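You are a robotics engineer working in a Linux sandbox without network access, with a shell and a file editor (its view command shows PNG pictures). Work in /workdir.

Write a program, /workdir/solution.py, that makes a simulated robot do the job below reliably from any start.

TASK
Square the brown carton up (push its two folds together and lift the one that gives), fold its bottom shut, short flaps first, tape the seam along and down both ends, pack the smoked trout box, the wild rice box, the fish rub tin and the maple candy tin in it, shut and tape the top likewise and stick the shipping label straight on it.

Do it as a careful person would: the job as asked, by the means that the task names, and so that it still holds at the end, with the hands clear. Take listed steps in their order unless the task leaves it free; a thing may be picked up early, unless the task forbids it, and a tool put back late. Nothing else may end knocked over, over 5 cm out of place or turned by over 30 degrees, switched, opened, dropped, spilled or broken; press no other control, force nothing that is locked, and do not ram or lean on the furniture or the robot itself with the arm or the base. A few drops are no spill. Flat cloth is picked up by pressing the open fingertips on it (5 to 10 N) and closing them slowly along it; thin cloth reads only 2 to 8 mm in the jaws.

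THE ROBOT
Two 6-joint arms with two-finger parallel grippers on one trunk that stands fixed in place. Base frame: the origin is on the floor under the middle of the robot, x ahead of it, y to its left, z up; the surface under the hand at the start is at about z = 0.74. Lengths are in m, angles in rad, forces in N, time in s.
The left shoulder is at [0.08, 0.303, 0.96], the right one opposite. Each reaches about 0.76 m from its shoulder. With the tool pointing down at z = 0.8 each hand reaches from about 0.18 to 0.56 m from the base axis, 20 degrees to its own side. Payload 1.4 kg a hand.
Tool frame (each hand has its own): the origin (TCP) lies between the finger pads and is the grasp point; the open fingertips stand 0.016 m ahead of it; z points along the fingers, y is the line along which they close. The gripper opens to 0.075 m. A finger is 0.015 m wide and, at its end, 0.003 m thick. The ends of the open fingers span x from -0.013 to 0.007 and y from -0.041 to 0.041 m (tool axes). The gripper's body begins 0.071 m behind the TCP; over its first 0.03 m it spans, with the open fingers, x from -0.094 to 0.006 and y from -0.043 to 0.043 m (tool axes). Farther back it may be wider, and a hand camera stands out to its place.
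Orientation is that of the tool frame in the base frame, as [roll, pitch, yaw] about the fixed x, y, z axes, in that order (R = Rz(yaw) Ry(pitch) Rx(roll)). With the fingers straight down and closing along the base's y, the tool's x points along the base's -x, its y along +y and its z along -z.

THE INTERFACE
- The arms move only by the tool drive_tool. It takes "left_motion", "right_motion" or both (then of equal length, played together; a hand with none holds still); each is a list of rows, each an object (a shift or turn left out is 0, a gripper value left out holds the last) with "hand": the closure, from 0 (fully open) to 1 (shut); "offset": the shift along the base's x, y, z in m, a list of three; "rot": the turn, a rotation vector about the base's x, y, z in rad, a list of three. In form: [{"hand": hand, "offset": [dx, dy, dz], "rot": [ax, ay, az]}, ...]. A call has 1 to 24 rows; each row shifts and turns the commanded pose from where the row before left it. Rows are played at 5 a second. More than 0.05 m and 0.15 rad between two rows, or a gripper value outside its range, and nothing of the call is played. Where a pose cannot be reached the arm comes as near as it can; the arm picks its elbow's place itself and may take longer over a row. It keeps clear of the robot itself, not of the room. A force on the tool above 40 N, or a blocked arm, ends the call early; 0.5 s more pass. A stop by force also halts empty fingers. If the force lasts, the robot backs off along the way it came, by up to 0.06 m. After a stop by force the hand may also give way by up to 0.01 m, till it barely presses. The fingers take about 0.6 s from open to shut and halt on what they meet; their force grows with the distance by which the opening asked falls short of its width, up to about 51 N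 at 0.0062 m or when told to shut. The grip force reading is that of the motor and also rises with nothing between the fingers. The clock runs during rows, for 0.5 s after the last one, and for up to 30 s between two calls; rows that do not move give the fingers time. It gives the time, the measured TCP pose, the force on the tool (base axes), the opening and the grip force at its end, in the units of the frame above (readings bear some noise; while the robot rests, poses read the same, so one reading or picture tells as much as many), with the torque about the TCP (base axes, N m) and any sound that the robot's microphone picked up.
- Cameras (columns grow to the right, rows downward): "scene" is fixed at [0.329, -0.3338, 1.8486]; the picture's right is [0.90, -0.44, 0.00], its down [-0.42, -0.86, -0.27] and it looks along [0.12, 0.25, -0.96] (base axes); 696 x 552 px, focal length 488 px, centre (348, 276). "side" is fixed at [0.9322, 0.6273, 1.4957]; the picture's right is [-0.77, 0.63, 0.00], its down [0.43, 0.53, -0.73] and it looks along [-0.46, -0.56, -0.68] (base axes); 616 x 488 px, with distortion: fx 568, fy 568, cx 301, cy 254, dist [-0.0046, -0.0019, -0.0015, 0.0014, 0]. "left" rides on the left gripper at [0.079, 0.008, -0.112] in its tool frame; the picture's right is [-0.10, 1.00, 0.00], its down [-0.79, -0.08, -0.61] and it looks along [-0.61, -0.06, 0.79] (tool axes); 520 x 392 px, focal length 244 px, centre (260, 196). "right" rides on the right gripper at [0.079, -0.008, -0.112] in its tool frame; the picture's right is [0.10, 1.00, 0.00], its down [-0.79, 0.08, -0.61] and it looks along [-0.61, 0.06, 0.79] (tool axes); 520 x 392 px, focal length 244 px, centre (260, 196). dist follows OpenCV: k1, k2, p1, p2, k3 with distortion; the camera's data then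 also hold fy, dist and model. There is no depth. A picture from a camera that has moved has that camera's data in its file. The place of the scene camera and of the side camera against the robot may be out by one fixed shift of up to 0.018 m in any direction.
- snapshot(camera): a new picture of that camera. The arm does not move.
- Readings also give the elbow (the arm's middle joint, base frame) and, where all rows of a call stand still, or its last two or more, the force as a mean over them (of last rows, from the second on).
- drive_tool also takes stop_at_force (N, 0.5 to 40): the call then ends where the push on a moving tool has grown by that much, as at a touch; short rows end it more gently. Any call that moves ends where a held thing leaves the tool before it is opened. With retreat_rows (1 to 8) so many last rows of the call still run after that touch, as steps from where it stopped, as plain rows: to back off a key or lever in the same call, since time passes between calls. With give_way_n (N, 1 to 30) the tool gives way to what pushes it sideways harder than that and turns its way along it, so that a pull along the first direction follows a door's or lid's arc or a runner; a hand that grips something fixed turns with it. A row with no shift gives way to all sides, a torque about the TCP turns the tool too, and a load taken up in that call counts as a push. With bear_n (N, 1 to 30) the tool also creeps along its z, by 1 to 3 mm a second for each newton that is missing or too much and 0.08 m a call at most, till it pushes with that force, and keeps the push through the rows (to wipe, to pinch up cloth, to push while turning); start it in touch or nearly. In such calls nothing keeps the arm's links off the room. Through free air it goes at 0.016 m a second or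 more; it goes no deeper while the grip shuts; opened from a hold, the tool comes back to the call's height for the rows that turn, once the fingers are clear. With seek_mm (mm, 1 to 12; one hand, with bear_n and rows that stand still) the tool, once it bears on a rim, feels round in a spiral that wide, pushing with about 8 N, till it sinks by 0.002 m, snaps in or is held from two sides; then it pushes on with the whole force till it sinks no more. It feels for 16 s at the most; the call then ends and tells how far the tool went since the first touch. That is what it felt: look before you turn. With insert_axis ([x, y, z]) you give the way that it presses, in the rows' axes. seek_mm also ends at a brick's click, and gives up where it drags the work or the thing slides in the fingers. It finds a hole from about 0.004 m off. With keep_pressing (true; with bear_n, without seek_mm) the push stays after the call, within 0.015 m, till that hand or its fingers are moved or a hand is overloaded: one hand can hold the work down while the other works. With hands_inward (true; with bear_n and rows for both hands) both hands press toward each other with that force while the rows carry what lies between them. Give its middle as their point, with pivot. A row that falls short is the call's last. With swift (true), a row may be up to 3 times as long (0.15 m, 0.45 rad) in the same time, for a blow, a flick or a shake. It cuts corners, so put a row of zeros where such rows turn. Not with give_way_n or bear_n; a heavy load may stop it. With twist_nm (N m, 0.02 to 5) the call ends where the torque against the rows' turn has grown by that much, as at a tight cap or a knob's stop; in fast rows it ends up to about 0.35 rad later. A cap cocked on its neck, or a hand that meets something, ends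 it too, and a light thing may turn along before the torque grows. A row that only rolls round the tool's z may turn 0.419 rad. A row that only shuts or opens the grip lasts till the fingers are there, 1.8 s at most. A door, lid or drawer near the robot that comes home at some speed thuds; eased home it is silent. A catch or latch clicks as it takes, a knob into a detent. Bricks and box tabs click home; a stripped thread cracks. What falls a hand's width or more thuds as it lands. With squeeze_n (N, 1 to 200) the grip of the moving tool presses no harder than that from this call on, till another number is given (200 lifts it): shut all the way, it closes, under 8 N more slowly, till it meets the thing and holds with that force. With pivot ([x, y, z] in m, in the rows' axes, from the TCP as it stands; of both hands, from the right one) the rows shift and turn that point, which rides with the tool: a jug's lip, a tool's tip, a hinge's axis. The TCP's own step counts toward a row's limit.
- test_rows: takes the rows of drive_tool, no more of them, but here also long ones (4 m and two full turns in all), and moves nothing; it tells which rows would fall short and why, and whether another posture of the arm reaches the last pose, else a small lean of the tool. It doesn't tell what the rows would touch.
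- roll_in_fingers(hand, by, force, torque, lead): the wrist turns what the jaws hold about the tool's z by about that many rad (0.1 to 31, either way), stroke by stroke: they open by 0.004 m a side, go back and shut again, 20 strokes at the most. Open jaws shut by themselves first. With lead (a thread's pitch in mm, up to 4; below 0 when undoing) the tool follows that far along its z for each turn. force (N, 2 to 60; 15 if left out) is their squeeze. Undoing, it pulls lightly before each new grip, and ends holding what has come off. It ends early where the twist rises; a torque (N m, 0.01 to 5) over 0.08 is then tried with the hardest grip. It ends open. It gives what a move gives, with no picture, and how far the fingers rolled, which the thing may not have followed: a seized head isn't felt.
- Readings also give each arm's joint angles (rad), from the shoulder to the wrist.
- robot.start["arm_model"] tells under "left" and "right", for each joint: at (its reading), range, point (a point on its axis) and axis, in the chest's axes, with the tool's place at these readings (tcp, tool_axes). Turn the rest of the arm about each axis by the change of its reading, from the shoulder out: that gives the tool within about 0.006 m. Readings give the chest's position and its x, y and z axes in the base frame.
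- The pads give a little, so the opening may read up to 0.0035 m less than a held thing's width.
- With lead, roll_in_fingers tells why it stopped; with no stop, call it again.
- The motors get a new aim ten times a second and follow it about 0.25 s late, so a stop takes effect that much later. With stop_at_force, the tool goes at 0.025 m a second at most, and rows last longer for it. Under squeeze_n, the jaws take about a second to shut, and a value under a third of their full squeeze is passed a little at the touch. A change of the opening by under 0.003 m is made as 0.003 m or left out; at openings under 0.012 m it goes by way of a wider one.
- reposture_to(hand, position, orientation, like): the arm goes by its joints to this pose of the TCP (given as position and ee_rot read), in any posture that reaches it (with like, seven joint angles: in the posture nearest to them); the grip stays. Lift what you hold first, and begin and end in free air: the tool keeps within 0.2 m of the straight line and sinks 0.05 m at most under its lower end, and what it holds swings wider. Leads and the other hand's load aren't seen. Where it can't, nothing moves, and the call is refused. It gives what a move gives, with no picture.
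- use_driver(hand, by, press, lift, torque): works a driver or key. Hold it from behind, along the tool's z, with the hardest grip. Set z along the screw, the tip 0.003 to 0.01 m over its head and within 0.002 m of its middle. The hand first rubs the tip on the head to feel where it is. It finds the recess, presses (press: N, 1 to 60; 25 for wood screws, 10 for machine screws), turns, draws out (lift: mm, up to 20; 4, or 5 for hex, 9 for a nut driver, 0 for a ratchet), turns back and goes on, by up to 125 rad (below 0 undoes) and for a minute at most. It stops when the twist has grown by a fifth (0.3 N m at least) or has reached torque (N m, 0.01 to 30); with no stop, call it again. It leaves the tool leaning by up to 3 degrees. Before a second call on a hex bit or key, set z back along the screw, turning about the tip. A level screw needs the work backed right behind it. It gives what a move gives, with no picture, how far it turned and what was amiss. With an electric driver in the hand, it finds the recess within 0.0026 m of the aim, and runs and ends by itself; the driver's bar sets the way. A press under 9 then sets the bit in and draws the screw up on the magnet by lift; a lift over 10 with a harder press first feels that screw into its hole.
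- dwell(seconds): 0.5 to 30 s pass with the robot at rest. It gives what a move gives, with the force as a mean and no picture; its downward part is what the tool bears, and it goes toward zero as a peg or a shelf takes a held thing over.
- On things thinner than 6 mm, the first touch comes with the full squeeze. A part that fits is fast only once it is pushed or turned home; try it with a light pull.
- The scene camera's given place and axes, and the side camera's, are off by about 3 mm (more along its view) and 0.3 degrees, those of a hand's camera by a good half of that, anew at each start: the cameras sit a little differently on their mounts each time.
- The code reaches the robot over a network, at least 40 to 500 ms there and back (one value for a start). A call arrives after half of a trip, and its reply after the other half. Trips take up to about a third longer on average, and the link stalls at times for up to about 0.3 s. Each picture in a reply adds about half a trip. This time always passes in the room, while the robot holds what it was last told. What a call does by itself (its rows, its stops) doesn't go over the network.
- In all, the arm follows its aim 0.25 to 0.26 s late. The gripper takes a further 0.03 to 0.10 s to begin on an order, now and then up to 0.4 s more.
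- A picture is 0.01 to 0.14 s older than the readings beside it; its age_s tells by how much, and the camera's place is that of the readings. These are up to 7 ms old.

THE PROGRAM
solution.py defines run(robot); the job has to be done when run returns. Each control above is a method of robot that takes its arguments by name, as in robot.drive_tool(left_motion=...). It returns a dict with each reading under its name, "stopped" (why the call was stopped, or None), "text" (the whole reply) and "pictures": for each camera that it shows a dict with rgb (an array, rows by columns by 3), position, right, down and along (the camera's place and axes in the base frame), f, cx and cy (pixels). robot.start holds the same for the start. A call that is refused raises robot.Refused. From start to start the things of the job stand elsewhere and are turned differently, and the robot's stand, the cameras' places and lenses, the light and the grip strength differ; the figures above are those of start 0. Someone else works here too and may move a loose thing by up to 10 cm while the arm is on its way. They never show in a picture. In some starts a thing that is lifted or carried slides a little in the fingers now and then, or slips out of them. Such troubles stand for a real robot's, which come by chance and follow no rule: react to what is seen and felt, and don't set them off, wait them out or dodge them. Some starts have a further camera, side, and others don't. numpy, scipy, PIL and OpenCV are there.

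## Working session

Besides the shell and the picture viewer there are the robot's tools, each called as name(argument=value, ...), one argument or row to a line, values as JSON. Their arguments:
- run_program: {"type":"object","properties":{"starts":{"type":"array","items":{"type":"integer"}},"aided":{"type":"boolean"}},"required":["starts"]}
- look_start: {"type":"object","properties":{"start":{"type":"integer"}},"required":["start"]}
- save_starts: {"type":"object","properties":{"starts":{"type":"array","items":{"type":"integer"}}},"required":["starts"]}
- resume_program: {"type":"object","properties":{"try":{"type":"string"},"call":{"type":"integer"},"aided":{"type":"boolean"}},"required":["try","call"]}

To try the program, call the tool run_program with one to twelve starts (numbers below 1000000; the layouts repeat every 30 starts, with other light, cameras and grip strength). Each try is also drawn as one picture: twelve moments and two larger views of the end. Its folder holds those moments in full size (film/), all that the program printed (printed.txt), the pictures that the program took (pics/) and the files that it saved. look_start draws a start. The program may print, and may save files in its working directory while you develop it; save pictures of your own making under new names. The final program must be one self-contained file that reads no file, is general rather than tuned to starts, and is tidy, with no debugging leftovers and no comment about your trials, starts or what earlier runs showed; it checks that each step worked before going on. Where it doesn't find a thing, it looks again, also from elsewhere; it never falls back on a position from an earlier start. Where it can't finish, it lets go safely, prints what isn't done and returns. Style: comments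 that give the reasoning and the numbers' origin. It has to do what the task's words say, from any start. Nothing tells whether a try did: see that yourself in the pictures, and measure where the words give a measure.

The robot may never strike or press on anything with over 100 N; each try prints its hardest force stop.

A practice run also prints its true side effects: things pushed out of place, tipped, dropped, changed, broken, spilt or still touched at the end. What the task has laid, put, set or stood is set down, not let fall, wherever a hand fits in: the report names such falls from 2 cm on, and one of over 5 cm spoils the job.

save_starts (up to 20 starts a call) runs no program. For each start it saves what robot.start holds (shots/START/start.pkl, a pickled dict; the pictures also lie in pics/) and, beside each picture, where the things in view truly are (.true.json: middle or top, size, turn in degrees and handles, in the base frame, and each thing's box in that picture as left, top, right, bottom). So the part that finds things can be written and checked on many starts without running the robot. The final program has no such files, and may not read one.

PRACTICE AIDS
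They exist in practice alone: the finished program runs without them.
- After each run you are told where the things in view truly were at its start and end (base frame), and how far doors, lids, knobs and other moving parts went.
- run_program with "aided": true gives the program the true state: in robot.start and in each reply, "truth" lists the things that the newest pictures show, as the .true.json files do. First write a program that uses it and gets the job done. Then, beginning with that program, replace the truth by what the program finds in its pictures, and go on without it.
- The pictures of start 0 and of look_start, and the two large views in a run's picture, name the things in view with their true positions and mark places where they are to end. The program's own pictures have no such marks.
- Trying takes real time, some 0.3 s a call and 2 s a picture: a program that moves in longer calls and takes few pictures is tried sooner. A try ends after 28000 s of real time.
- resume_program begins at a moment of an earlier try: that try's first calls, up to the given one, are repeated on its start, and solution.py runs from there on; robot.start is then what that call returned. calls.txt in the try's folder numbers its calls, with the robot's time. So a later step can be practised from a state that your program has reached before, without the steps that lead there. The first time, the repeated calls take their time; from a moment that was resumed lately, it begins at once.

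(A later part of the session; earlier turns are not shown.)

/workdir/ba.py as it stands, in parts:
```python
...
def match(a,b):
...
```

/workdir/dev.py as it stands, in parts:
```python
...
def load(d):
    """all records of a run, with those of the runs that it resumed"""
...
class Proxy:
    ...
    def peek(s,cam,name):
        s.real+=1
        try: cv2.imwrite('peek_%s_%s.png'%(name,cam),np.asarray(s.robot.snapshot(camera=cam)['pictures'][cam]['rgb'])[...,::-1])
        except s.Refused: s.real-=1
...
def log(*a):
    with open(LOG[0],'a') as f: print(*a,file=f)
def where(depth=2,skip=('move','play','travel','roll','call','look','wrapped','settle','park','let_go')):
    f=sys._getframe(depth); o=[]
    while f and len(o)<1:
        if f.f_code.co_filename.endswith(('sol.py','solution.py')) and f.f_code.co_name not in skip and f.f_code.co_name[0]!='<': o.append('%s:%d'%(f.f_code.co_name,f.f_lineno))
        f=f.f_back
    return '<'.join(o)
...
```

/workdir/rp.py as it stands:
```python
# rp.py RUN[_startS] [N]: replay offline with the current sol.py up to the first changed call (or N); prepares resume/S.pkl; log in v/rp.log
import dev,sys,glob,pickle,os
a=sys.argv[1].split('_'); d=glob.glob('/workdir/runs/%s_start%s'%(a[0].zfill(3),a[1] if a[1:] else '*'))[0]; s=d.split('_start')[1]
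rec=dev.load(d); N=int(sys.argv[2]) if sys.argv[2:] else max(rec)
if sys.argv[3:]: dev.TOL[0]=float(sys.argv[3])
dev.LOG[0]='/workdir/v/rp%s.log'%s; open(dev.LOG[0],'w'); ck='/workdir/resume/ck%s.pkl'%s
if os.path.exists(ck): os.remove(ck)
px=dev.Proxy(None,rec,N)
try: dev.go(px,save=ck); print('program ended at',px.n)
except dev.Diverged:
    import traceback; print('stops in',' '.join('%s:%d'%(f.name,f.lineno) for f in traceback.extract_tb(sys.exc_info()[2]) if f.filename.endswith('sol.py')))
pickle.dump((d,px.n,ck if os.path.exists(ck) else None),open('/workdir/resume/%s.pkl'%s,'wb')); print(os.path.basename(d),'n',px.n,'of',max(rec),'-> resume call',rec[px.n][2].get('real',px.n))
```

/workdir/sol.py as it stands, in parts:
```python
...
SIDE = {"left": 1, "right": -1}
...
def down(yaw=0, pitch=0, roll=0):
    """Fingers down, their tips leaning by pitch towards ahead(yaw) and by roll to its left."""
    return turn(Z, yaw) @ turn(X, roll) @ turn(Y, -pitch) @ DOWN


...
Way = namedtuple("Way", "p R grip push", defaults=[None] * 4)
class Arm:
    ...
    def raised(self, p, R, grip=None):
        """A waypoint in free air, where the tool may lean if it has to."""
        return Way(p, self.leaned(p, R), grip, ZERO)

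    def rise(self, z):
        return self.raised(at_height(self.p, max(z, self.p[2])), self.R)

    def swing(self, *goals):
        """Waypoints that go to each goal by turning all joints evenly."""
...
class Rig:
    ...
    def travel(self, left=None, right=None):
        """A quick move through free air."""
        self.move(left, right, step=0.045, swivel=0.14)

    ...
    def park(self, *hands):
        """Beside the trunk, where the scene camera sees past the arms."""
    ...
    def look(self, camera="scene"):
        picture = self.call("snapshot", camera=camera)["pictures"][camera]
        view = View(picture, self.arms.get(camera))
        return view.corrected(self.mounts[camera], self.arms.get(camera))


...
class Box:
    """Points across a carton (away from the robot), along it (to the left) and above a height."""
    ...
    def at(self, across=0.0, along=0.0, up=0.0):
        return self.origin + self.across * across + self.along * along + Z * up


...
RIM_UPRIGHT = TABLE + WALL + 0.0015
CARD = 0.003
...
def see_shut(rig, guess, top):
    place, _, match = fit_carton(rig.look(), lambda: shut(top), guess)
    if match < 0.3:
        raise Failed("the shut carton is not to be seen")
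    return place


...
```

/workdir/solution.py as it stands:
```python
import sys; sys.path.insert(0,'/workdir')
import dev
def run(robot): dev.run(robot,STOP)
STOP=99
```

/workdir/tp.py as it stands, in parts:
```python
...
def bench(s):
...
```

```bash
cd /workdir && for s in 21 9 23 10; do echo "=== $s"; ./st 089_$s 5 40 | cut -c1-170; done
```

```text
=== 21
228 = fit_carton (444,-105 h-0.2 () 0.593) T B[90 95 90 90]
229 = spot_gun 270,-221 h-64.9 T -
231 gun:1148 R[0,0,3 r1 w54.9] B[90 95 90 90] G 272,-221,769 y-65 t0 
233 = still_there True 
234 reach:380 R[17,4,10 r4 w55.2] B[90 95 90 90] 
235 gun:1159 R[-2,-3,1 r1 w54.9] c 448,-108,871 h-0.8 w92 B[90 95 90 90] G 279,-219,769 y-67 t0 
237 gun:1143 R[-1,0,0 r0 w54.9] B[90 95 90 90] G - 
238 = spot_gun 276,-219 h-66.4 T -
240 gun:1148 R[-1,2,1 r1 w54.9] c 447,-108,871 h-1.0 w92 B[90 95 90 90] G 279,-219,769 y-67 t0 
243 = still_there True 
244 reach:380 R[17,7,10 r5 w55.2] B[90 95 90 89] 
245 gun:1159 R[-1,1,-2 r1 w54.9] c 449,-108,871 h-1.0 w92 B[90 95 90 90] G 287,-216,769 y-69 t0 
247 gun:1143 R[0,1,0 r1 w54.9] B[90 95 90 90] G - 
248 = spot_gun 283,-215 h-67.9 T -
250 gun:1148 R[-1,3,0 r1 w54.9] c 448,-108,871 h-1.0 w92 B[90 95 90 90] G 287,-216,769 y-69 t0 
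253 = still_there True 
254 reach:380 R[15,5,11 r4 w55.2] B[90 95 90 89] 
255 gun:1159 R[-4,-1,-1 r0 w54.9] c 449,-108,871 h-1.0 w92 B[90 95 90 90] G 291,-215,769 y-70 t0 
257 gun:1143 R[1,1,1 r1 w54.9] B[90 95 90 90] G - 
258 = spot_gun 288,-217 h-68.6 T -
260 gun:1148 R[-3,2,1 r1 w54.9] c 448,-108,871 h-1.0 w92 B[90 95 90 90] G 291,-215,769 y-70 t0 
263 = still_there False 
264 gun:1159 R[-1,-2,-1 r0 w54.9] 
== 264 FAILED the tape gun could not be taken @tape_bottom:1773 seam:1758 take_gun:1160
=== 9
222 = fit_carton (438,-108 h-1.4 () 0.449) T B[90 95 90 90]
223 = spot_gun 271,-232 h-64.9 T -
225 gun:1148 R[-2,-3,0 r0 w55.4] c 441,-110,871 h-2.6 w92 B[90 95 90 90] G 273,-228,769 y-65 t0 
228 = still_there False 
229 gun:1159 R[-1,-1,1 r1 w55.4] 
231 gun:1143 R[-3,-2,-1 r1 w55.4] B[90 95 90 90] G - 
232 = spot_gun 271,-232 h-64.9 T -
234 gun:1148 R[-3,-2,-1 r1 w55.4] c 441,-110,871 h-2.6 w92 B[90 95 90 90] G 273,-228,769 y-65 t0 
236 = still_there True 
237 reach:380 R[19,4,11 r5 w55.7] B[90 95 90 90] 
238 gun:1159 R[-1,-2,1 r1 w55.4] c 446,-111,871 h-2.3 w92 B[90 95 90 90] G 279,-226,769 y-66 t0 
240 gun:1143 R[-3,0,-2 r1 w55.4] B[90 95 90 90] G - 
241 = spot_gun 276,-229 h-66.0 T -
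243 gun:1148 R[-1,-1,-1 r0 w55.4] c 444,-111,871 h-2.3 w92 B[90 95 90 90] G 279,-226,769 y-66 t0 
244 = still_there False 
245 gun:1159 R[-2,-1,-2 r1 w55.4] 
247 gun:1143 R[-4,-1,-1 r1 w55.4] B[90 95 90 90] G - 
248 = spot_gun 277,-232 h-65.2 T -
250 gun:1148 R[-3,-1,-4 r1 w55.4] c 444,-111,871 h-2.6 w92 B[90 95 90 90] G 279,-226,769 y-66 t0 
252 = still_there True 
253 reach:380 R[19,6,11 r5 w55.4] B[90 95 90 89] 
254 gun:1159 R[-2,-2,0 r1 w55.4] c 446,-111,871 h-2.3 w92 B[90 95 90 90] G 287,-223,769 y-69 t0 
== 254 FAILED the tape gun could not be taken @tape_bottom:1773 seam:1758 take_gun:1160
=== 23
216 = fit_carton (443,-105 h-3.2 () 0.644) T c 443,-108,871 h-4.1 t-1 w92 B[90 95 90 90]
217 = spot_gun 252,-191 h-79.5 T -
219 gun:1148 R[2,-3,1 r0 w55.0] c 443,-108,871 h-4.1 t-1 w92 B[90 95 90 90] G 252,-191,769 y-80 t0 
222 = still_there True 
223 reach:380 R[-1,-2,2 r0 w55.0] B[90 95 90 90] 
225 gun:1151 R[-1,1,-1 r1 w21.8] B[90 95 90 90] G 254,-190,769 y-79 t0 
226 gun:1155 R[-3,-1,-1 r1 w21.8] c 443,-108,871 h-4.1 w92 B[90 95 90 90] G 248,-194,910 y-79 t0 
228 seam:1760 R[0,-1,-2 r1 w21.8] B[90 95 90 90] G 421,-331,1095 y68 t91 
229 tape:1717 R[0,0,-3 r1 w21.8] c 443,-108,871 h-4.1 w92 B[90 95 90 90] G 422,-298,1097 y70 t91 
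232 tape:1719 R[-1,-3,-1 r1 w21.8] c 443,-108,871 h-4.1 w92 B[90 95 90 90] G 423,-279,1099 y61 t91 
233 tape:1721 R[1,0,-2 r1 w21.8] D88 c 443,-108,871 h-4.1 w92 B[90 95 90 90] G 425,-276,1098 y62 t91 
234 tape:1721 R[-2,1,-10 r2 w21.8] D98 B[90 95 90 90] G 423,-275,1116 y95 heard: rip
235 tape:1721 R[0,0,0 r0 w21.8] c 444,-112,871 h-4.4 w92 B[90 95 82 83] G 423,-277,1109 y179 t83 heard: snap
== 235 FAILED an arm stopped (stopped in row 2 (right hand): the arm was blocked; the commanded pose is now the measured one) @tape_bottom:1
=== 10
251 = fit_carton (445,-108 h-2.7 () 0.75) T B[90 95 90 90]
252 = spot_gun 519,-322 h-70.1 T -
254 gun:1148 R[2,-2,1 r0 w54.5] B[90 95 90 90] G 520,-317,769 y-69 t0 
257 = still_there True 
258 reach:380 R[-2,-2,0 r0 w54.5] B[90 95 90 90] 
260 gun:1151 R[1,2,-1 r0 w21.9] B[90 95 90 90] G 521,-316,769 y-70 t0 
261 gun:1155 R[-2,-1,-8 r1 w21.9] c 447,-106,871 h-3.1 w92 B[90 95 90 90] G 518,-319,892 y-71 t20 
263 seam:1760 R[0,-1,-3 r1 w21.9] B[90 95 90 90] G 430,-334,1097 y57 t92 
264 tape:1717 R[-1,-2,-4 r1 w21.9] c 447,-106,871 h-3.1 w92 B[90 95 90 90] G 430,-302,1099 y60 t92 
267 tape:1719 R[-1,0,-2 r0 w21.9] c 447,-106,871 h-3.1 w92 B[90 95 90 90] G 431,-277,1101 y50 t92 
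268 tape:1721 R[0,2,-1 r1 w21.9] c 447,-106,871 h-3.1 w92 B[90 95 90 90] G 432,-275,1101 y46 t92 
269 tape:1721 R[-4,3,-11 r2 w21.9] D86 B[90 95 90 90] G 428,-273,1118 y82 heard: rip
270 tape:1721 R[-3,4,-12 r3 w21.9] D88 B[90 95 90 90] G 429,-273,1140 y89 heard: rip
271 tape:1723 R[-1,4,6 r3 w21.9] B[90 95 90 90] G 427,-246,1176 y-33 t94 
272 tape:1724 R[-1,-2,-2 r0 w21.9] B[90 95 90 90] G 430,-217,1187 y-81 t92 
273 tape:1725 R[0,-2,-3 r0 w21.9] B[90 95 90 90] G 434,-174,1182 y-85 t92 
274 tape:1727 R[1,0,-4 r1 w21.9] B[90 95 90 90] G 436,-172,1170 y-89 t91 heard: rip
275 tape:1727 R[0,-4,-5 r1 w21.9] B[90 95 90 90] G 437,-151,1170 y-91 t91 heard: rip
276 tape:1727 R[-1,-5,-5 r1 w21.9] B[90 95 90 90] G 438,-121,1170 y-91 t91 heard: rip
278 tape:1730 L[0,-1,-2 r0] c 448,-106,871 h-3.1 w92 B[90 95 90 90] G 438,-121,1170 y-91 t91 
279 tape:1731 R[-1,-3,-5 r0 w21.9] c 446,-106,871 h-3.3 w92 B[90 95 90 90] G 444,17,1151 y-90 t91 heard: rip, rip
280 tape:1732 R[-1,-2,-3 r1 w21.9] B[90 95 90 90] G 452,161,1099 y-91 t91 heard: rip, rip
281 tape:1733 R[-1,-3,0 r1 w21.9] B[90 95 90 90] G 454,207,1075 y-91 t91 
282 tape:1734 R[-1,-4,3 r1 w21.9] G 460,266,986 y-93 t91 
283 tape:1735 R[-2,-4,9 r1 w21.9] G 460,265,952 y-93 t91 
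284 tape:1736 L[-2,1,-1 r0] c 446,-106,871 h-3.1 w92 B[90 95 90 90] G 459,265,951 y-93 t91 
287 tape:1738 L[1,-2,5 r1] D96 
288 tape:1739 R[-2,-3,-18 r3 w21.9] c 446,-106,871 h-3.1 w92 B[90 95 90 90] G 457,257,918 y-92 t90 
289 tape:1740 R[2,-7,-12 r2 w21.9] c 446,-107,871 h-3.1 w92 B[90 95 90 90] G 460,253,928 y-93 t91 heard: rip
290 tape:1741 R[2,-9,-3 r2 w21.9] c 446,-108,871 h-3.3 w92 B[90 95 90 90] G 462,251,904 y-94 t91 heard: rip
```

```bash
cd /workdir && ./st 089_2 5 | cut -c1-170; ls runs/089_start2 runs/089_start21/film
```

```text
230 = fit_carton (442,-110 h0.5 () 0.796) T B[90 95 90 90]
231 = spot_gun 269,-257 h-80.6 T -
233 gun:1148 R[0,2,2 r0 w55.1] B[90 95 90 90] G 273,-253,769 y-80 t0 
236 = still_there False 
237 gun:1159 R[-2,-2,0 r1 w55.1] 
239 gun:1143 R[-2,0,0 r1 w55.1] B[90 95 90 90] G - 
240 = spot_gun 269,-257 h-80.6 T -
242 gun:1148 R[1,2,-1 r1 w55.1] B[90 95 90 90] G 273,-253,769 y-80 t0 
244 = still_there True 
245 reach:380 R[-1,-2,1 r0 w55.1] B[90 95 90 90] 
248 gun:1151 R[2,-2,1 r1 w21.8] B[90 95 90 90] G 271,-254,769 y-80 t0 
249 gun:1155 R[-4,-2,0 r1 w21.8] B[90 95 90 90] G 263,-255,908 y-80 t1 
251 seam:1760 R[0,3,1 r0 w21.8] B[90 95 90 90] G 439,-332,1100 y63 t92 
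252 tape:1717 R[-1,2,2 r0 w21.8] c 448,-108,871 h-0.3 w92 B[90 95 90 90] G 438,-300,1104 y64 t92 
254 tape:1719 R[0,1,0 r1 w21.8] c 448,-108,871 h-0.3 w92 B[90 95 90 90] G 439,-278,1102 y60 t92 
255 tape:1721 R[0,3,-1 r0 w21.8] c 448,-108,871 h-0.3 w92 B[90 95 90 90] G 439,-277,1101 y55 t92 
256 tape:1721 R[-5,3,-14 r3 w21.8] B[90 95 90 90] G 436,-276,1114 y114 t89 
257 tape:1721 R[-5,4,-14 r3 w21.8] B[90 95 90 90] G 435,-276,1137 y117 t89 
258 tape:1723 R[-1,6,7 r2 w21.9] B[90 95 90 90] G 434,-246,1171 y-36 t93 heard: rip
259 tape:1724 R[-1,2,-2 r0 w21.8] B[90 95 90 90] G 435,-219,1181 y-81 t92 
260 tape:1725 R[0,0,-2 r0 w21.8] B[90 95 90 90] G 436,-177,1178 y-84 t91 
261 tape:1727 R[-1,2,2 r0 w21.8] B[90 95 90 90] G 435,-175,1171 y-86 t91 heard: rip
262 tape:1727 R[0,-2,2 r1 w21.8] B[90 95 90 90] G 436,-154,1170 y-87 t91 heard: rip
263 tape:1727 R[-1,-2,1 r1 w21.8] B[90 95 90 90] G 436,-124,1170 y-87 t91 heard: rip
265 tape:1730 L[-1,-2,-2 r0] c 448,-108,871 h-0.5 w92 B[90 95 90 90] G 436,-123,1170 y-87 t91 
266 tape:1731 R[-1,0,0 r0 w21.8] c 448,-108,871 h-0.5 w92 B[90 95 90 90] G 435,13,1152 y-88 t91 heard: rip, rip
267 tape:1732 R[-2,2,-2 r1 w21.8] B[90 95 90 90] G 435,156,1099 y-89 t91 heard: rip, rip
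268 tape:1733 R[-3,3,5 r1 w21.8] B[90 95 90 90] G 433,203,1080 y-88 t91 
269 tape:1734 R[-1,0,5 r1 w21.8] G 436,258,992 y-89 t91 
270 tape:1735 R[-2,1,2 r0 w21.8] G 437,259,947 y-89 t91 
271 tape:1736 L[0,-1,1 r1] c 448,-108,871 h-0.3 w92 B[90 95 90 90] G 436,260,947 y-89 t91 
272 tape:1738 L[1,-2,8 r1] D99 
273 tape:1739 R[-1,2,-13 r2 w21.8] c 448,-108,871 h-0.3 w92 B[90 95 90 90] G 433,251,928 y-89 t90 
274 tape:1740 R[2,-2,-7 r1 w21.8] c 450,-112,871 h-0.8 w92 B[90 95 90 90] G 436,247,936 y-89 t90 heard: rip
275 tape:1741 R[1,-3,0 r1 w21.8] c 450,-112,871 h-0.8 w92 B[90 95 90 90] G 437,246,909 y-90 t91 heard: rip
276 tape:1742 R[-1,0,4 r1 w21.8] c 450,-112,871 h-0.8 w92 B[90 95 90 90] G 438,250,914 y-90 t91 
278 tape:1743 L[-1,-2,-1 r1] G 438,250,914 y-90 t91 
279 tape:1747 R[0,2,-4 r0 w21.8] G 435,212,1007 y-88 t91 
280 tape:1747 R[0,1,-1 r1 w21.8] B[90 95 90 90] G 434,147,1074 y-87 t91 
281 tape:1747 R[-2,-1,3 r1 w21.8] B[90 95 90 90] G 435,183,1080 y-87 t91 
282 tape:1747 R[-2,0,6 r2 w21.8] B[90 95 90 90] G 434,233,1083 y-87 t92 heard: snap
283 seam:1762 R[0,1,-1 r1 w21.8] B[90 95 90 90] G 439,-350,1118 y-87 t91 
284 down:1178 R[-3,1,-1 r0 w21.8] B[- 95 90 90] G 269,-253,798 y-80 t1 
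286 down:1180 R[-3,-2,3 r1 w21.8] B[- 95 90 90] G 270,-256,769 y-80 t0 
287 down:1181 R[-2,-2,3 r1 w21.8] 
288 down:1181 R[-2,-2,3 r1 w54.7] 
289 down:1182 R[-2,-2,0 r1 w54.7] B[90 95 90 90] G 270,-256,769 y-80 t0 
== 6 turn it upright (call 289, 580 s)
runs/089_start2:
calls.txt
film
film.png
log.txt
pics
printed.txt
rec.pkl
solution.py

runs/089_start21/film:
00_0s.png
01_35s.png
02_87s.png
03_120s.png
04_150s.png
05_197s.png
06_249s.png
07_331s.png
08_378s.png
09_422s.png
10_470s.png
11_502s.png
```

```bash
cd /workdir && cat > tx.py <<'E'
# tx.py RUN_S n [n..]: reply text of calls
import dev,sys,glob
a=sys.argv[1].split('_'); d=glob.glob('/workdir/runs/%s_start%s'%(a[0].zfill(3),a[1]))[0]
rec=dev.load(d)
for n in sys.argv[2:]:
    c,a,r=rec[int(n)]
    print(n,c,{k:len(v) for k,v in a.items()}, r.get('real'))
    print('\n'.join(l for l in r['text'].splitlines() if not l.startswith(('chest',))))
E
./py tx.py 089_21 233 234 | cut -c1-250; ls runs/089_start21/pics | tail -12; cat pk2.py; sed -n 1,60p cap.py
```

```text
233 snapshot {'camera': 5} 233
taken
234 drive_tool {'right_motion': 5} 234
time: 440.4
left_position: [0.4451, -0.0295, 0.9369]
left_ee_rot: [3.117, 0.689, 1.495]
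left_contact_force: [1.2, 0.2, 15.8]
left_wrist_torque: [-0.04, 0.28, -0.13]
left_grip_width: 0.0549
left_grasp_force: 0.1
left_joint angles: [0.588, 0.665, 0.0, 1.171, 0.897, 0.998, -0.927]
left_elbow: [0.212, 0.1981, 1.168]
right_position: [0.3162, -0.2625, 0.7762]
right_ee_rot: [-3.061, -0.012, -1.091]
right_contact_force: [-2.0, -1.6, 5.3]
right_wrist_torque: [0.04, -0.16, 0.01]
right_grip_width: 0.0552
right_grasp_force: 0.7
right_joint angles: [0.312, 0.222, 0.0, 2.52, 0.318, 1.569, -1.738]
right_elbow: [0.134, -0.276, 1.2179]
right joints allow a turn about the tool's z of: [4.014, -0.175]
the right forearm leant on something, up to 10 N
281_scene.json
281_scene.png
286_right.json
286_right.png
291_scene.json
291_scene.png
296_right.json
296_right.png
298_scene.json
298_scene.png
299_side.json
299_side.png
# pk2.py RUN_S cols scale [x0 y0 x1 y1] [pattern]: montage of peeks
import sys,glob,cv2,numpy as np,os
a=sys.argv[1].split('_'); d=glob.glob('/workdir/runs/%s_start%s'%(a[0].zfill(3),a[1] if a[1:] else '*'))[0]
cols,sc=int(sys.argv[2]),float(sys.argv[3]); r=sys.argv[4:]; crop=None
if len(r)>=4 and r[0].isdigit() and r[3].isdigit(): crop=list(map(int,r[:4])); r=r[4:]
fs=sum([sorted(glob.glob(d+'/peek_%s.png'%p)) for p in (r or['*'])],[]); ims=[]
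for f in fs:
    im=cv2.imread(f)
    if crop: im=im[crop[1]:crop[3],crop[0]:crop[2]]
    im=cv2.resize(im,None,fx=sc,fy=sc,interpolation=cv2.INTER_AREA if sc<1 else cv2.INTER_CUBIC); cv2.putText(im,os.path.basename(f)[5:-4],(3,14),0,.5,(0,0,255),1); ims.append(im)
h,w=max(i.shape[0] for i in ims),max(i.shape[1] for i in ims); M=np.zeros((h*((len(ims)-1)//cols+1),w*cols,3),np.uint8)
for k,i in enumerate(ims): M[k//cols*h:k//cols*h+i.shape[0],k%cols*w:k%cols*w+i.shape[1]]=i
cv2.imwrite('/workdir/v/m.png',M); print(len(ims),M.shape)
from lib import *
def links(h,P,R):
    a,m=ik(h,P,R); P,R,S,E,F,W=fk(h,a,True)
    Ra=rot(Z,a[0])@rot(Y,a[1]+a[2]); E2=E+Ra@V(.06,0,.06)
    t=lambda *v:P+R@V(*v)
    return m,[(V(S[0],S[1],.88),S),(S,E),(E,E2),(E2,F),(F,W),(W,t(-.044,0,-.08)),(t(-.07,0,-.085),t(-.02,0,-.085)),(t(-.03,0,-.06),t(-.005,0,-.02))],t(.09,0,-.115)
T=np.linspace(0,1,7)[:,None]
def pts(L): return np.concatenate([a+(b-a)*T for a,b in L])
def gap(A,B):
    d=np.linalg.norm(A[:,None]-B[None],axis=2); i,j=np.unravel_index(d.argmin(),d.shape); return d[i,j],i//7,j//7
```

```bash
cd /workdir && cat > notes.py <<'E'
# notes.py RUN: unusual lines in the replies
import dev,sys,glob,re,collections
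for d in sorted(glob.glob('/workdir/runs/%s_start%s'%(sys.argv[1].split('_')[0].zfill(3),(sys.argv[1]+'_*').split('_')[1]))):
    rec=dev.load(d); where={}
    for l in open(d+'/log.txt'):
        m=re.match(r'(\d+) \d+s (\S+)',l)
        if m: where.setdefault(int(m.group(1)),m.group(2))
    o=[]
    for n in sorted(rec):
        for l in rec[n][2].get('text','').splitlines():
            if n and not re.match(r'(time|left_|right_|chest|taken|.*joints allow|.*heard|truth)',l):
                k=min([m for m in where if m>=n],default=0)
                o.append('%d %s: %s'%(n,where.get(k,''),l[:110]))
    o=[x for x in o if re.search(sys.argv[2] if sys.argv[2:] else '.',x)]
    print(d.split('/')[-1],len(o)); print('\n'.join('   '+x for x in o[:int(sys.argv[3]) if sys.argv[3:] else 12]))
E
./py notes.py 089 'lean' 8
```

```text
089_start0 0

089_start10 0

089_start12 0

089_start14 0

089_start16 0

089_start19 0

089_start2 0

089_start21 6
   234 reach:380: the right forearm leant on something, up to 10 N
   235 take_gun:1159: the right forearm leant on something, up to 10 N
   244 reach:380: the right forearm leant on something, up to 11 N
   245 take_gun:1159: the right forearm leant on something, up to 11 N
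   254 reach:380: the right forearm leant on something, up to 11 N
   255 take_gun:1159: the right forearm leant on something, up to 11 N
089_start22 0

089_start23 0

089_start5 0

089_start9 4
   237 reach:380: the right forearm leant on something, up to 11 N
   238 take_gun:1159: the right forearm leant on something, up to 12 N
   253 reach:380: the right forearm leant on something, up to 12 N
   254 take_gun:1159: the right forearm leant on something, up to 12 N
```

```bash
cd /workdir && ./py notes.py 089 '.' 0; ./py notes.py 089_2 '.' 30;  ./py notes.py 089_19 '.' 30; for r in 084 085 086 087 088; do ./py notes.py $r 'lean' 3 | grep -v '^$'; done; ./py tx.py 089_2 245 | grep right; ./py tx.py 089_23 223 | grep right; ./py tx.py 089_9 237 | grep right
```

```text
089_start0 1

089_start10 0

089_start12 0

089_start14 1

089_start16 0

089_start19 1

089_start2 2

089_start21 6

089_start22 1

089_start23 3

089_start5 1

089_start9 4

089_start2 2
   177 fold_short_flaps:1540: stopped in row 4 (right hand): the held thing left the tool; the commanded pose is now the measured one
   421 fold_short_flaps:1551: stopped in row 3 (right hand): the held thing left the tool; the commanded pose is now the measured one
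089_start19 1
   335 take_good:1221: stopped in row 5 (left hand): the held thing left the tool; the commanded pose is now the measured one
084_start10 0
084_start19 0
084_start2 0
084_start21 3
   259 lay_tape:1645: the left wrist leant on something, up to 5 N
   260 lay_tape:1646: the left wrist leant on something, up to 6 N
   261 lay_tape:1647: the left wrist leant on something, up to 7 N
084_start23 0
084_start8 0
085_start21 0
087_start23 0
088_start10 4
   503 lay_tape:1683: the right forearm leant on something, up to 29 N
   504 lay_tape:1684: the right forearm leant on something, up to 22 N
   505 lay_tape:1685: the right forearm leant on something, up to 22 N
088_start19 0
088_start2 0
088_start21 0
088_start23 0
088_start8 0
245 drive_tool {'right_motion': 5} 245
right_position: [0.2771, -0.3093, 0.7672]
right_ee_rot: [-3.126, 0.023, -1.393]
right_contact_force: [-0.8, 0.0, 0.9]
right_wrist_torque: [0.02, 0.08, 0.04]
right_grip_width: 0.0551
right_grasp_force: 0.0
right_joint angles: [0.141, 0.19, 0.0, 2.609, 0.326, 1.548, -1.607]
right_elbow: [0.129, -0.2901, 1.219]
right joints allow a turn about the tool's z of: [4.014, -0.349]
223 drive_tool {'right_motion': 5} 223
right_position: [0.2583, -0.2374, 0.7712]
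right_ee_rot: [-3.067, 0.042, -1.426]
right_contact_force: [-1.8, 1.0, 2.0]
right_wrist_torque: [-0.01, 0.06, 0.03]
right_grip_width: 0.055
right_grasp_force: 0.0
right_joint angles: [0.496, 0.143, 0.0, 2.644, 0.271, 1.559, -1.218]
right_elbow: [0.1109, -0.2731, 1.2211]
right joints allow a turn about the tool's z of: [3.665, -0.175]
237 drive_tool {'right_motion': 5} 237
right_position: [0.3179, -0.2695, 0.7802]
right_ee_rot: [-3.028, -0.04, -1.07]
right_contact_force: [-3.4, -2.6, 8.1]
right_wrist_torque: [0.03, -0.12, 0.03]
right_grip_width: 0.0557
right_grasp_force: 0.4
right_joint angles: [0.295, 0.182, 0.0, 2.56, 0.279, 1.587, -1.78]
right_elbow: [0.1249, -0.2801, 1.2201]
right joints allow a turn about the tool's z of: [4.189, -0.175]
the right forearm leant on something, up to 11 NTraceback (most recent call last):
  File "/workdir/notes.py", line 4, in <module>
    rec=dev.load(d); where={}
  File "/workdir/dev.py", line 18, in load
    with open(d+'/rec.pkl','rb') as f:
         ~~~~^^^^^^^^^^^^^^^^^^^
FileNotFoundError: [Errno 2] No such file or directory: '/workdir/runs/086_start23/rec.pkl'
```

View /workdir/runs/089_start21/pics/299_side.png

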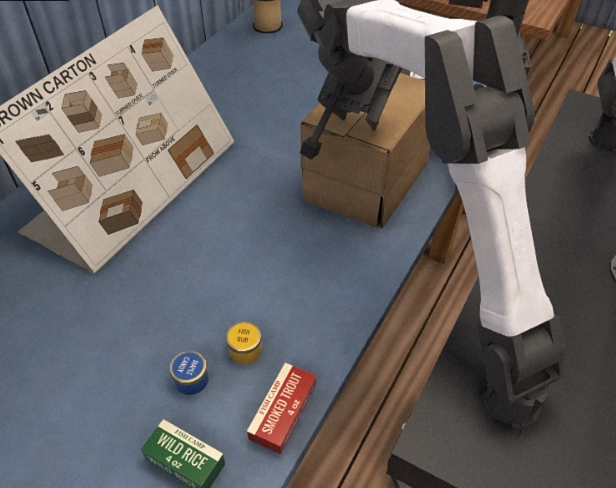

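```bash
cd /workdir && ./lg 088_10 484 512 | cut -c1-170; ./st 089_2 9 | sed -n '14,36p' | cut -c1-150
```

```text
484 lay_tape:1664 R[-5,2,-13 r2 w21.9] D92 T[91 95 37 90] G 420,-285,1053 y90 t90 
485 lay_tape:1666 R[0,6,8 r2 w21.9] T[91 95 37 90] G 424,-254,1092 y-43 t94 
486 lay_tape:1667 R[-3,0,-2 r1 w21.9] T[91 95 37 90] G 429,-227,1101 y-90 t92 
487 lay_tape:1668 R[-2,2,0 r1 w21.9] T[91 95 37 90] G 437,-183,1100 y-92 t92 
488 lay_tape:1670 R[-1,4,0 r1 w21.9] T[91 95 37 90] G 439,-182,1092 y-95 t92 
489 lay_tape:1670 R[-1,0,0 r2 w21.9] T[91 95 37 90] G 443,-161,1091 y-96 t92 
490 lay_tape:1670 R[-2,-1,0 r2 w21.9] T[91 95 37 90] G 448,-132,1091 y-96 t92 
492 lay_tape:1673 L[0,3,-7 r1] c 460,-120,792 h-9.5 t90 w92 T[90 95 35 90] G 448,-131,1091 y-96 t92 
493 lay_tape:1674 R[-2,1,-2 r1 w21.9] T[90 95 35 90] G 472,3,1072 y-98 t92 heard: snap
494 lay_tape:1675 R[-3,3,-2 r2 w21.9] T[90 95 35 90] G 497,146,1020 y-99 t92 
495 lay_tape:1676 R[-6,6,10 r2 w21.9] T[89 - 35 69] G 499,196,1006 y-98 t93 
496 lay_tape:1677 R[-19,-32,16 r3 w21.9] T[88 - 35 50] G 502,215,924 y-101 t93 
497 lay_tape:1678 R[-22,-36,22 r4 w21.9] T[88 - 35 50] G 500,211,884 y-101 t92 
498 lay_tape:1679 L[2,4,-5 r1] T[88 95 35 51] G 500,211,887 y-101 t92 
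501 lay_tape:1681 L[12,-6,11 r3] D108 T[94 95 35 65] G 500,212,887 y-101 t92 
502 lay_tape:1682 R[-16,-25,24 r3 w21.9] T[91 95 35 65] G 501,212,882 y-100 t92 
503 lay_tape:1683 R[-15,-27,9 r6 w21.9] T[89 95 35 65] G 500,210,879 y-100 t93 
504 lay_tape:1684 R[-16,-26,46 r6 w21.9] T[89 95 35 65] G 500,210,876 y-100 t93 
505 lay_tape:1685 R[-18,-29,39 r7 w21.9] T[101 95 35 66] G 501,211,865 y-100 t92 
507 lay_tape:1686 L[2,2,-9 r2] T[101 - 35 53] G 501,210,857 y-100 t92 
508 lay_tape:1690 R[1,-13,24 r12 w21.9] T[103 - 35 53] G 517,189,953 y-103 t91 
509 lay_tape:1690 R[-2,-3,28 r2 w21.6] T[88 95 35 51] G 495,131,1028 y-97 t93 
510 lay_tape:1690 R[-4,-2,5 r3 w21.9] T[88 - 35 51] G 502,169,1006 y-99 t92 
511 lay_tape:1690 R[-8,-9,3 r3 w21.9] T[88 - 35 51] G 506,211,1005 y-99 t92 
== 511 FAILED the tape was not cut @tape_top:1724 tape_seam:1704 lay_tape:1692
484 tape:1723 R[1,6,7 r3 w21.9] G 450,-244,1097 y-34 t94 heard: snap, rip
485 tape:1724 R[0,0,-2 r0 w21.9] G 448,-218,1107 y-78 t92 
486 tape:1725 R[-1,0,-3 r1 w21.9] G 445,-174,1102 y-82 t91 
487 tape:1727 R[0,1,-3 r0 w21.9] G 447,-173,1092 y-85 heard: rip
488 tape:1727 R[0,-2,-3 r1 w21.9] G 445,-151,1091 y-86 heard: rip
489 tape:1727 R[-1,-3,-4 r1 w21.9] G 443,-121,1091 y-86 heard: rip
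491 tape:1730 L[0,4,-3 r1] c 454,-108,792 h4.4 w92 G 443,-121,1091 y-86 t90 
492 tape:1731 R[-1,0,-6 r1 w21.9] G 435,17,1072 y-86 heard: rip, rip
493 tape:1732 R[0,1,-3 r1 w21.9] G 428,160,1021 y-85 heard: rip, rip
494 tape:1733 R[-2,1,4 r1 w21.9] G 423,207,1002 y-85 t91 
495 tape:1734 R[0,0,3 r0 w21.9] G 423,266,910 y-86 
496 tape:1735 R[0,0,4 r0 w21.9] G 424,267,869 y-86 
497 tape:1736 L[-2,2,1 r1] G 423,268,869 y-86 
500 tape:1738 L[3,0,8 r1] D99 G 423,268,869 y-86 t91 
501 tape:1739 R[-1,-1,-14 r3 w21.8] G 420,255,847 y-86 t89 
502 tape:1740 R[5,-7,-10 r2 w21.8] G 425,250,851 y-87 heard: rip
503 tape:1741 R[6,-8,-2 r2 w21.8] G 428,249,828 y-88 heard: rip, snap, rip
504 tape:1742 R[3,-2,0 r1 w21.8] G 429,256,831 y-87 
506 tape:1743 L[-1,2,-3 r1] G 428,257,831 y-87 
507 tape:1747 R[0,0,-6 r1 w21.8] G 423,218,929 y-85 
508 tape:1747 R[2,1,-4 r0 w21.8] G 428,152,997 y-84 t91 
509 tape:1747 R[0,0,3 r1 w21.8] G 425,188,1006 y-84 t91 
510 tape:1747 R[-2,0,5 r1 w21.8] G 421,238,1009 y-85 t91 heard: snap
```

```bash
cd /workdir && for s in 0 2 5 14 16 19 22 10 23; do echo "$s: $(grep snap runs/089_start$s/log.txt | sed 's/ [0-9]*s lay_tape:/@/; s/ R\[.*heard:/ /' | tr '\n' '|')"; done; sed -n 1715,1748p runs/089_start2/solution.py 2>/dev/null | head -5; sed -n 1713,1750p sol.py | cat -n | sed 's/^ *\([0-9]*\)/\1+1712/' | cut -c1-110
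```

```text
0: 254@1747  snap|460@1721  rip, snap, rip|461@1721  snap, rip|466@1727  snap, rip|481@1741  rip, snap, rip|488@1747  snap|
2: 282@1747  snap|484@1723  snap, rip|503@1741  rip, snap, rip|510@1747  snap|
5: 292@1747  snap|496@1721  snap, rip|501@1727  snap, rip|517@1741  rip, snap, rip|524@1747  snap|
14: 297@1747  snap|515@1727  snap, rip|530@1741  rip, snap, rip|537@1747  snap|
16: 274@1747  snap|493@1730 L[-1,3,0 r1 w0.0] c 448,-108,792 h2.6 t90 w92 T[90 94 90 90] G 437,-127,1090 y-88 t90 heard: snap, rip, rip|503@1741  rip, snap, rip|510@1747  snap|
19: 248@1747  snap|462@1721  rip, snap, rip|465@1723  snap, rip|482@1741  rip, snap, rip|489@1747  snap|
22: 240@1747  snap|455@1723  snap, rip|473@1741  rip, snap, rip|480@1747  snap|
10: 297@1747  snap|486@1721  rip, snap, rip|497@1732  snap|
23: 235@1721  snap|
1+1712	        way = gun_at(box, *pose)
2+1712	        rig.move(right=way._replace(push=way.push + box.across * aside), step=0.012, swivel=0.07)
3+1712	
4+1712	    # The left hand's press on the seam keeps the carton from sliding under the first pushes.
5+1712	    roll(-END_WALL - 0.022, -0.062, 93)
6+1712	    rig.settle("right")
7+1712	    roll(-END_WALL, -0.062, 93)
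8+1712	    for up in (-0.062, -0.035, -0.012):
9+1712	        roll(-END_WALL, up, 93, 7, aside=-1.5)
10+1712	    # Pressed, the roller would not climb the edge; lifted over it, it draws the tape tight there.
11+1712	    roll(-END_WALL, 0, 86, 1, 1)
12+1712	    roll(-0.118, 0.02, 80)
13+1712	    roll(-0.095, 0.018, 75)
14+1712	    for along in (-0.095, -0.07, -0.04):
15+1712	        roll(along, ROLLER_RADIUS, 75, 0.5, -9)
16+1712	    # That much tape holds the flaps. The handle sinks as it goes: upright, the blade would cut.
17+1712	    p = rig.left.p
18+1712	    rig.move(left=[Way(push=ZERO), Way(p + box.along * 0.02 + Z * 0.015), Way(p + box.along * 0.14 + Z
19+1712	    roll(0.028, ROLLER_RADIUS, 58, 0.5, -8)
20+1712	    roll(0.092, ROLLER_RADIUS, 35, 0.5, -6.5)
21+1712	    roll(0.112, 0.016, 25, 0.5)
22+1712	    roll(END_WALL + 0.012, 0.011, 3)
23+1712	    roll(END_WALL + 0.012, -0.03, 3)
24+1712	    rig.move(left=fingertip_way_in(box) + [fingertip(box, 0, 0.01, 0.03)], step=0.035)
25+1712	    rig.settle("left")
26+1712	    rig.move(left=[fingertip(box, 0, 0.01, 0), fingertip(box, 0, 0.01, 0, 12)], step=0.012)
27+1712	    roll(END_WALL, -0.03, 3)
28+1712	    roll(END_WALL, -0.03, 3, -6.5)
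29+1712	    roll(END_WALL, -0.064, 3, -6.5, -1)
30+1712	    roll(END_WALL + 0.003, -0.064, 3)
31+1712	    rig.move(left=[fingertip(box, 0, 0.01, 0)] + fingertip_way_in(box)[::-1], step=0.035)
32+1712	    # Drawn straight off the wall, the tape runs over the blade and parts within 0.1 m.
33+1712	    rig.heard = ""
34+1712	    for along, slope in ((0.008, 30), (0.023, 55), (0.063, 55), (0.113, 55)):
35+1712	        roll(END_WALL + along, -0.062, slope)
36+1712	    if "snap" not in rig.heard:
37+1712	        raise Failed("the tape was not cut")
38+1712	
```

View /workdir/runs/089_start2/film.png

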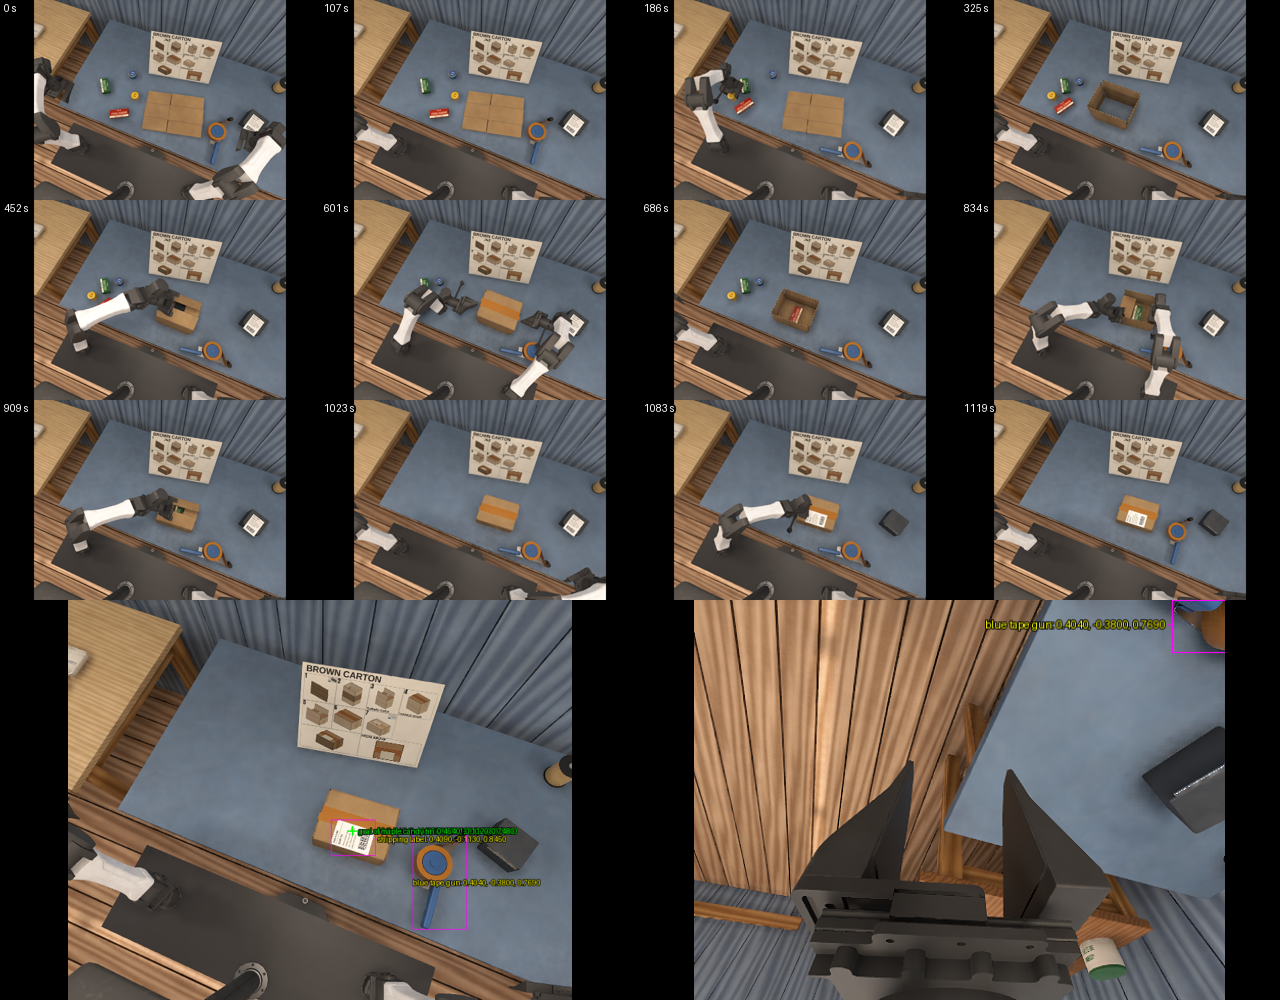

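```bash
cd /workdir && ./py rp.py 089_0 $(grep '^== 10 ' runs/089_start0/log.txt | sed 's/.*call \([0-9]*\).*/\1/') && ./py rp.py 089_2 $(grep '^== 10 ' runs/089_start2/log.txt | sed 's/.*call \([0-9]*\).*/\1/') && cat > solution.py <<'E'
import sys; sys.path.insert(0,'/workdir')
import dev
from sol import *
def after(rig,bench):
    px=rig.robot; rig.park(*SIDE); top=RIM_UPRIGHT+CARD
    box=Box(see_shut(rig,bench.carton,top),top)
    for hand,side in SIDE.items():
        arm=rig.arms[hand]
        for k,(al,up,pitch) in enumerate([(0.22,0.02,0),(0.17,0.0,5)]):
            w=Way(box.at(0,side*al,up),down(box.heading-90*side,pitch),0)
            rig.travel(**{hand:(arm.swing(arm.raised(w.p+Z*.1,w.R,0)) if k==0 else [])+[w,Way(),Way()]}); rig.look(hand); px.peek(hand,'e%d'%k)
        w=Way(box.at(0,side*0.12,0.05),down(box.heading-90*side,-10),0)
        rig.travel(**{hand:[arm.rise(0.93),w,Way(),Way()]}); px.peek(hand,'e2')
        rig.travel(**{hand:arm.rise(0.97)}); rig.park(hand)
def run(robot): dev.run(robot,10,after=after)
E
```

```text
stops in stick_label:1906 park:394 travel:359 move:319 play:337 call:292
089_start0 n 495 of 554 -> resume call 495
stops in stick_label:1906 park:394 travel:359 move:319 play:337 call:292
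089_start2 n 516 of 558 -> resume call 516
```

resume_program(
  try="089_start0",
  call=495,
  aided=true,
)

```text
start 0: the program ran to its end; ended at 1103 s after 27 calls; force stops 0; side effects: none; picture: runs/090_start0/film.png
truly, at the start (base frame, m): brown carton middle [0.484, 0.089, 0.742], turned -100.0 degrees; smoked trout box middle [0.32, 0.256, 0.754], turned 103.0 degrees; brown carton inside top [0.441, 0.097, 0.823], turned -100.0 degrees; wild rice box middle [0.38, 0.427, 0.758], turned 137.0 degrees; fish rub tin middle [0.491, 0.428, 0.759], turned 173.0 degrees; maple candy tin middle [0.535, 0.306, 0.759], turned -6.0 degrees; shipping label middle [0.385, -0.496, 0.815], turned -65.0 degrees; brown carton back bottom flap middle [0.366, -0.052, 0.751], turned to 0.0 degrees (shut 90.0, open 0.0); brown carton back wall middle [0.456, -0.068, 0.751], turned to 178.0 degrees (shut 90.0, open 0.0); brown carton front bottom flap middle [0.395, 0.105, 0.742], turned to 0.0 degrees (shut 90.0, open 0.0); brown carton left bottom flap middle [0.404, 0.134, 0.748], turned to 0.0 degrees (shut 90.0, open 0.0); brown carton left wall middle [0.49, 0.119, 0.748], turned to 2.0 degrees (shut 90.0, open 0.0); brown carton back top flap middle [0.546, -0.084, 0.751], turned to 0.0 degrees (shut 90.0, open 0.0); brown carton front top flap middle [0.574, 0.073, 0.742], turned to 0.0 degrees (shut 90.0, open 0.0); brown carton left top flap middle [0.576, 0.104, 0.748], turned to 0.0 degrees (shut 90.0, open 0.0); blue tape gun middle [0.51, -0.295, 0.769], turned -8.0 degrees
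truly, at the end (base frame, m): brown carton middle [0.532, -0.108, 0.792], turned -86.0 degrees; smoked trout box middle [0.437, -0.114, 0.757], turned 4.0 degrees; brown carton inside top [0.451, -0.114, 0.748], turned -86.0 degrees; wild rice box middle [0.452, -0.114, 0.789], turned 4.0 degrees; fish rub tin middle [0.412, -0.046, 0.767], turned 86.0 degrees; maple candy tin middle [0.491, -0.041, 0.767], turned -76.0 degrees; shipping label middle [0.385, -0.496, 0.815], turned -65.0 degrees; blue tape gun middle [0.297, -0.336, 0.769], turned -85.0 degrees; label feeder middle [0.409, -0.485, 0.777], turned -65.0 degrees
truly, parts that move: brown carton back bottom flap turns from 90 (shut) to 0 (open) degrees: 0 at the start, -19.5 to 90.4 on the way, 90 at the end; brown carton back wall turns from 90 (shut) to 0 (open) degrees: 178 at the start, 45 to 178 on the way, 88.1 at the end; brown carton front bottom flap turns from 90 (shut) to 0 (open) degrees: 0 at the start, -1.5 to 90.3 on the way, 90 at the end; brown carton left bottom flap turns from 90 (shut) to 0 (open) degrees: 0 at the start, -5.2 to 127.9 on the way, 89.7 at the end; brown carton left wall turns from 90 (shut) to 0 (open) degrees: 2 at the start, 2 to 135 on the way, 91.9 at the end; brown carton back top flap turns from 90 (shut) to 0 (open) degrees: 0 at the start, -1.5 to 90.3 on the way, 90.3 at the end; brown carton front top flap turns from 90 (shut) to 0 (open) degrees: 0 at the start, -1.9 to 90.4 on the way, 90.1 at the end; brown carton left top flap turns from 90 (shut) to 0 (open) degrees: 0 at the start, -5.5 to 125.9 on the way, 90 at the end
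516 ok
```

resume_program(
  try="089_start2",
  call=516,
  aided=true,
)

```text
start 2: the program ran to its end; ended at 1071 s after 27 calls; force stops 0; side effects: none; picture: runs/091_start2/film.png
truly, at the start (base frame, m): brown carton middle [0.442, -0.006, 0.742], turned -77.0 degrees; smoked trout box middle [0.325, 0.241, 0.754], turned 119.0 degrees; brown carton inside top [0.399, -0.016, 0.823], turned -77.0 degrees; wild rice box middle [0.462, 0.411, 0.758], turned 36.0 degrees; fish rub tin middle [0.47, 0.194, 0.759], turned 95.0 degrees; maple candy tin middle [0.607, 0.275, 0.759], turned 88.0 degrees; shipping label middle [0.552, -0.555, 0.815], turned -110.0 degrees; blue tape gun middle [0.405, -0.379, 0.769], turned 1.0 degrees; label feeder middle [0.577, -0.564, 0.777], turned -110.0 degrees; brown carton right bottom flap middle [0.4, -0.211, 0.745], turned to -0.0 degrees (shut 90.0, open 0.0); brown carton back bottom flap middle [0.39, -0.182, 0.751], turned to 0.0 degrees (shut 90.0, open 0.0); brown carton right wall middle [0.486, -0.191, 0.745], turned to 2.0 degrees (shut 90.0, open 0.0); brown carton back wall middle [0.479, -0.161, 0.751], turned to 178.0 degrees (shut 90.0, open 0.0)
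truly, at the end (base frame, m): brown carton middle [0.535, -0.105, 0.792], turned -86.0 degrees; smoked trout box middle [0.443, -0.112, 0.757], turned -175.0 degrees; brown carton inside top [0.454, -0.112, 0.748], turned -86.0 degrees; fish rub tin middle [0.41, -0.047, 0.767], turned 12.0 degrees; maple candy tin middle [0.485, -0.039, 0.767], turned 4.0 degrees; shipping label middle [0.552, -0.555, 0.815], turned -110.0 degrees; blue tape gun middle [0.303, -0.335, 0.769], turned -80.0 degrees
truly, parts that move: brown carton right bottom flap turns from 90 (shut) to 0 (open) degrees: -0 at the start, -0 to 155.8 on the way, 91.2 at the end; brown carton back bottom flap turns from 90 (shut) to 0 (open) degrees: 0 at the start, -19.5 to 90.4 on the way, 90 at the end; brown carton right wall turns from 90 (shut) to 0 (open) degrees: 2 at the start, 2 to 135 on the way, 91.8 at the end; brown carton back wall turns from 90 (shut) to 0 (open) degrees: 178 at the start, 45 to 178 on the way, 88.2 at the end; brown carton left bottom flap turns from 90 (shut) to 0 (open) degrees: 0 at the start, -5.4 to 129.9 on the way, 89.7 at the end; brown carton left wall turns from 90 (shut) to 0 (open) degrees: 2 at the start, 2 to 135 on the way, 91.8 at the end; brown carton left top flap turns from 90 (shut) to 0 (open) degrees: 0 at the start, -5.5 to 125.9 on the way, 90 at the end; brown carton front top flap turns from 90 (shut) to 0 (open) degrees: 0 at the start, -0.4 to 90.4 on the way, 90.2 at the end
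537 ok
```

```bash
cd /workdir && ./py pk2.py 090_0 3 0.85 && cp v/m.png v/m0.png && ./py pk2.py 091_2 3 0.85 && ./py -c "
import cv2,numpy as np
cv2.imwrite('v/m.png',np.vstack([cv2.imread('v/m0.png'),cv2.imread('v/m.png')]))"
```

```text
6 (666, 1326, 3)
6 (666, 1326, 3)
```

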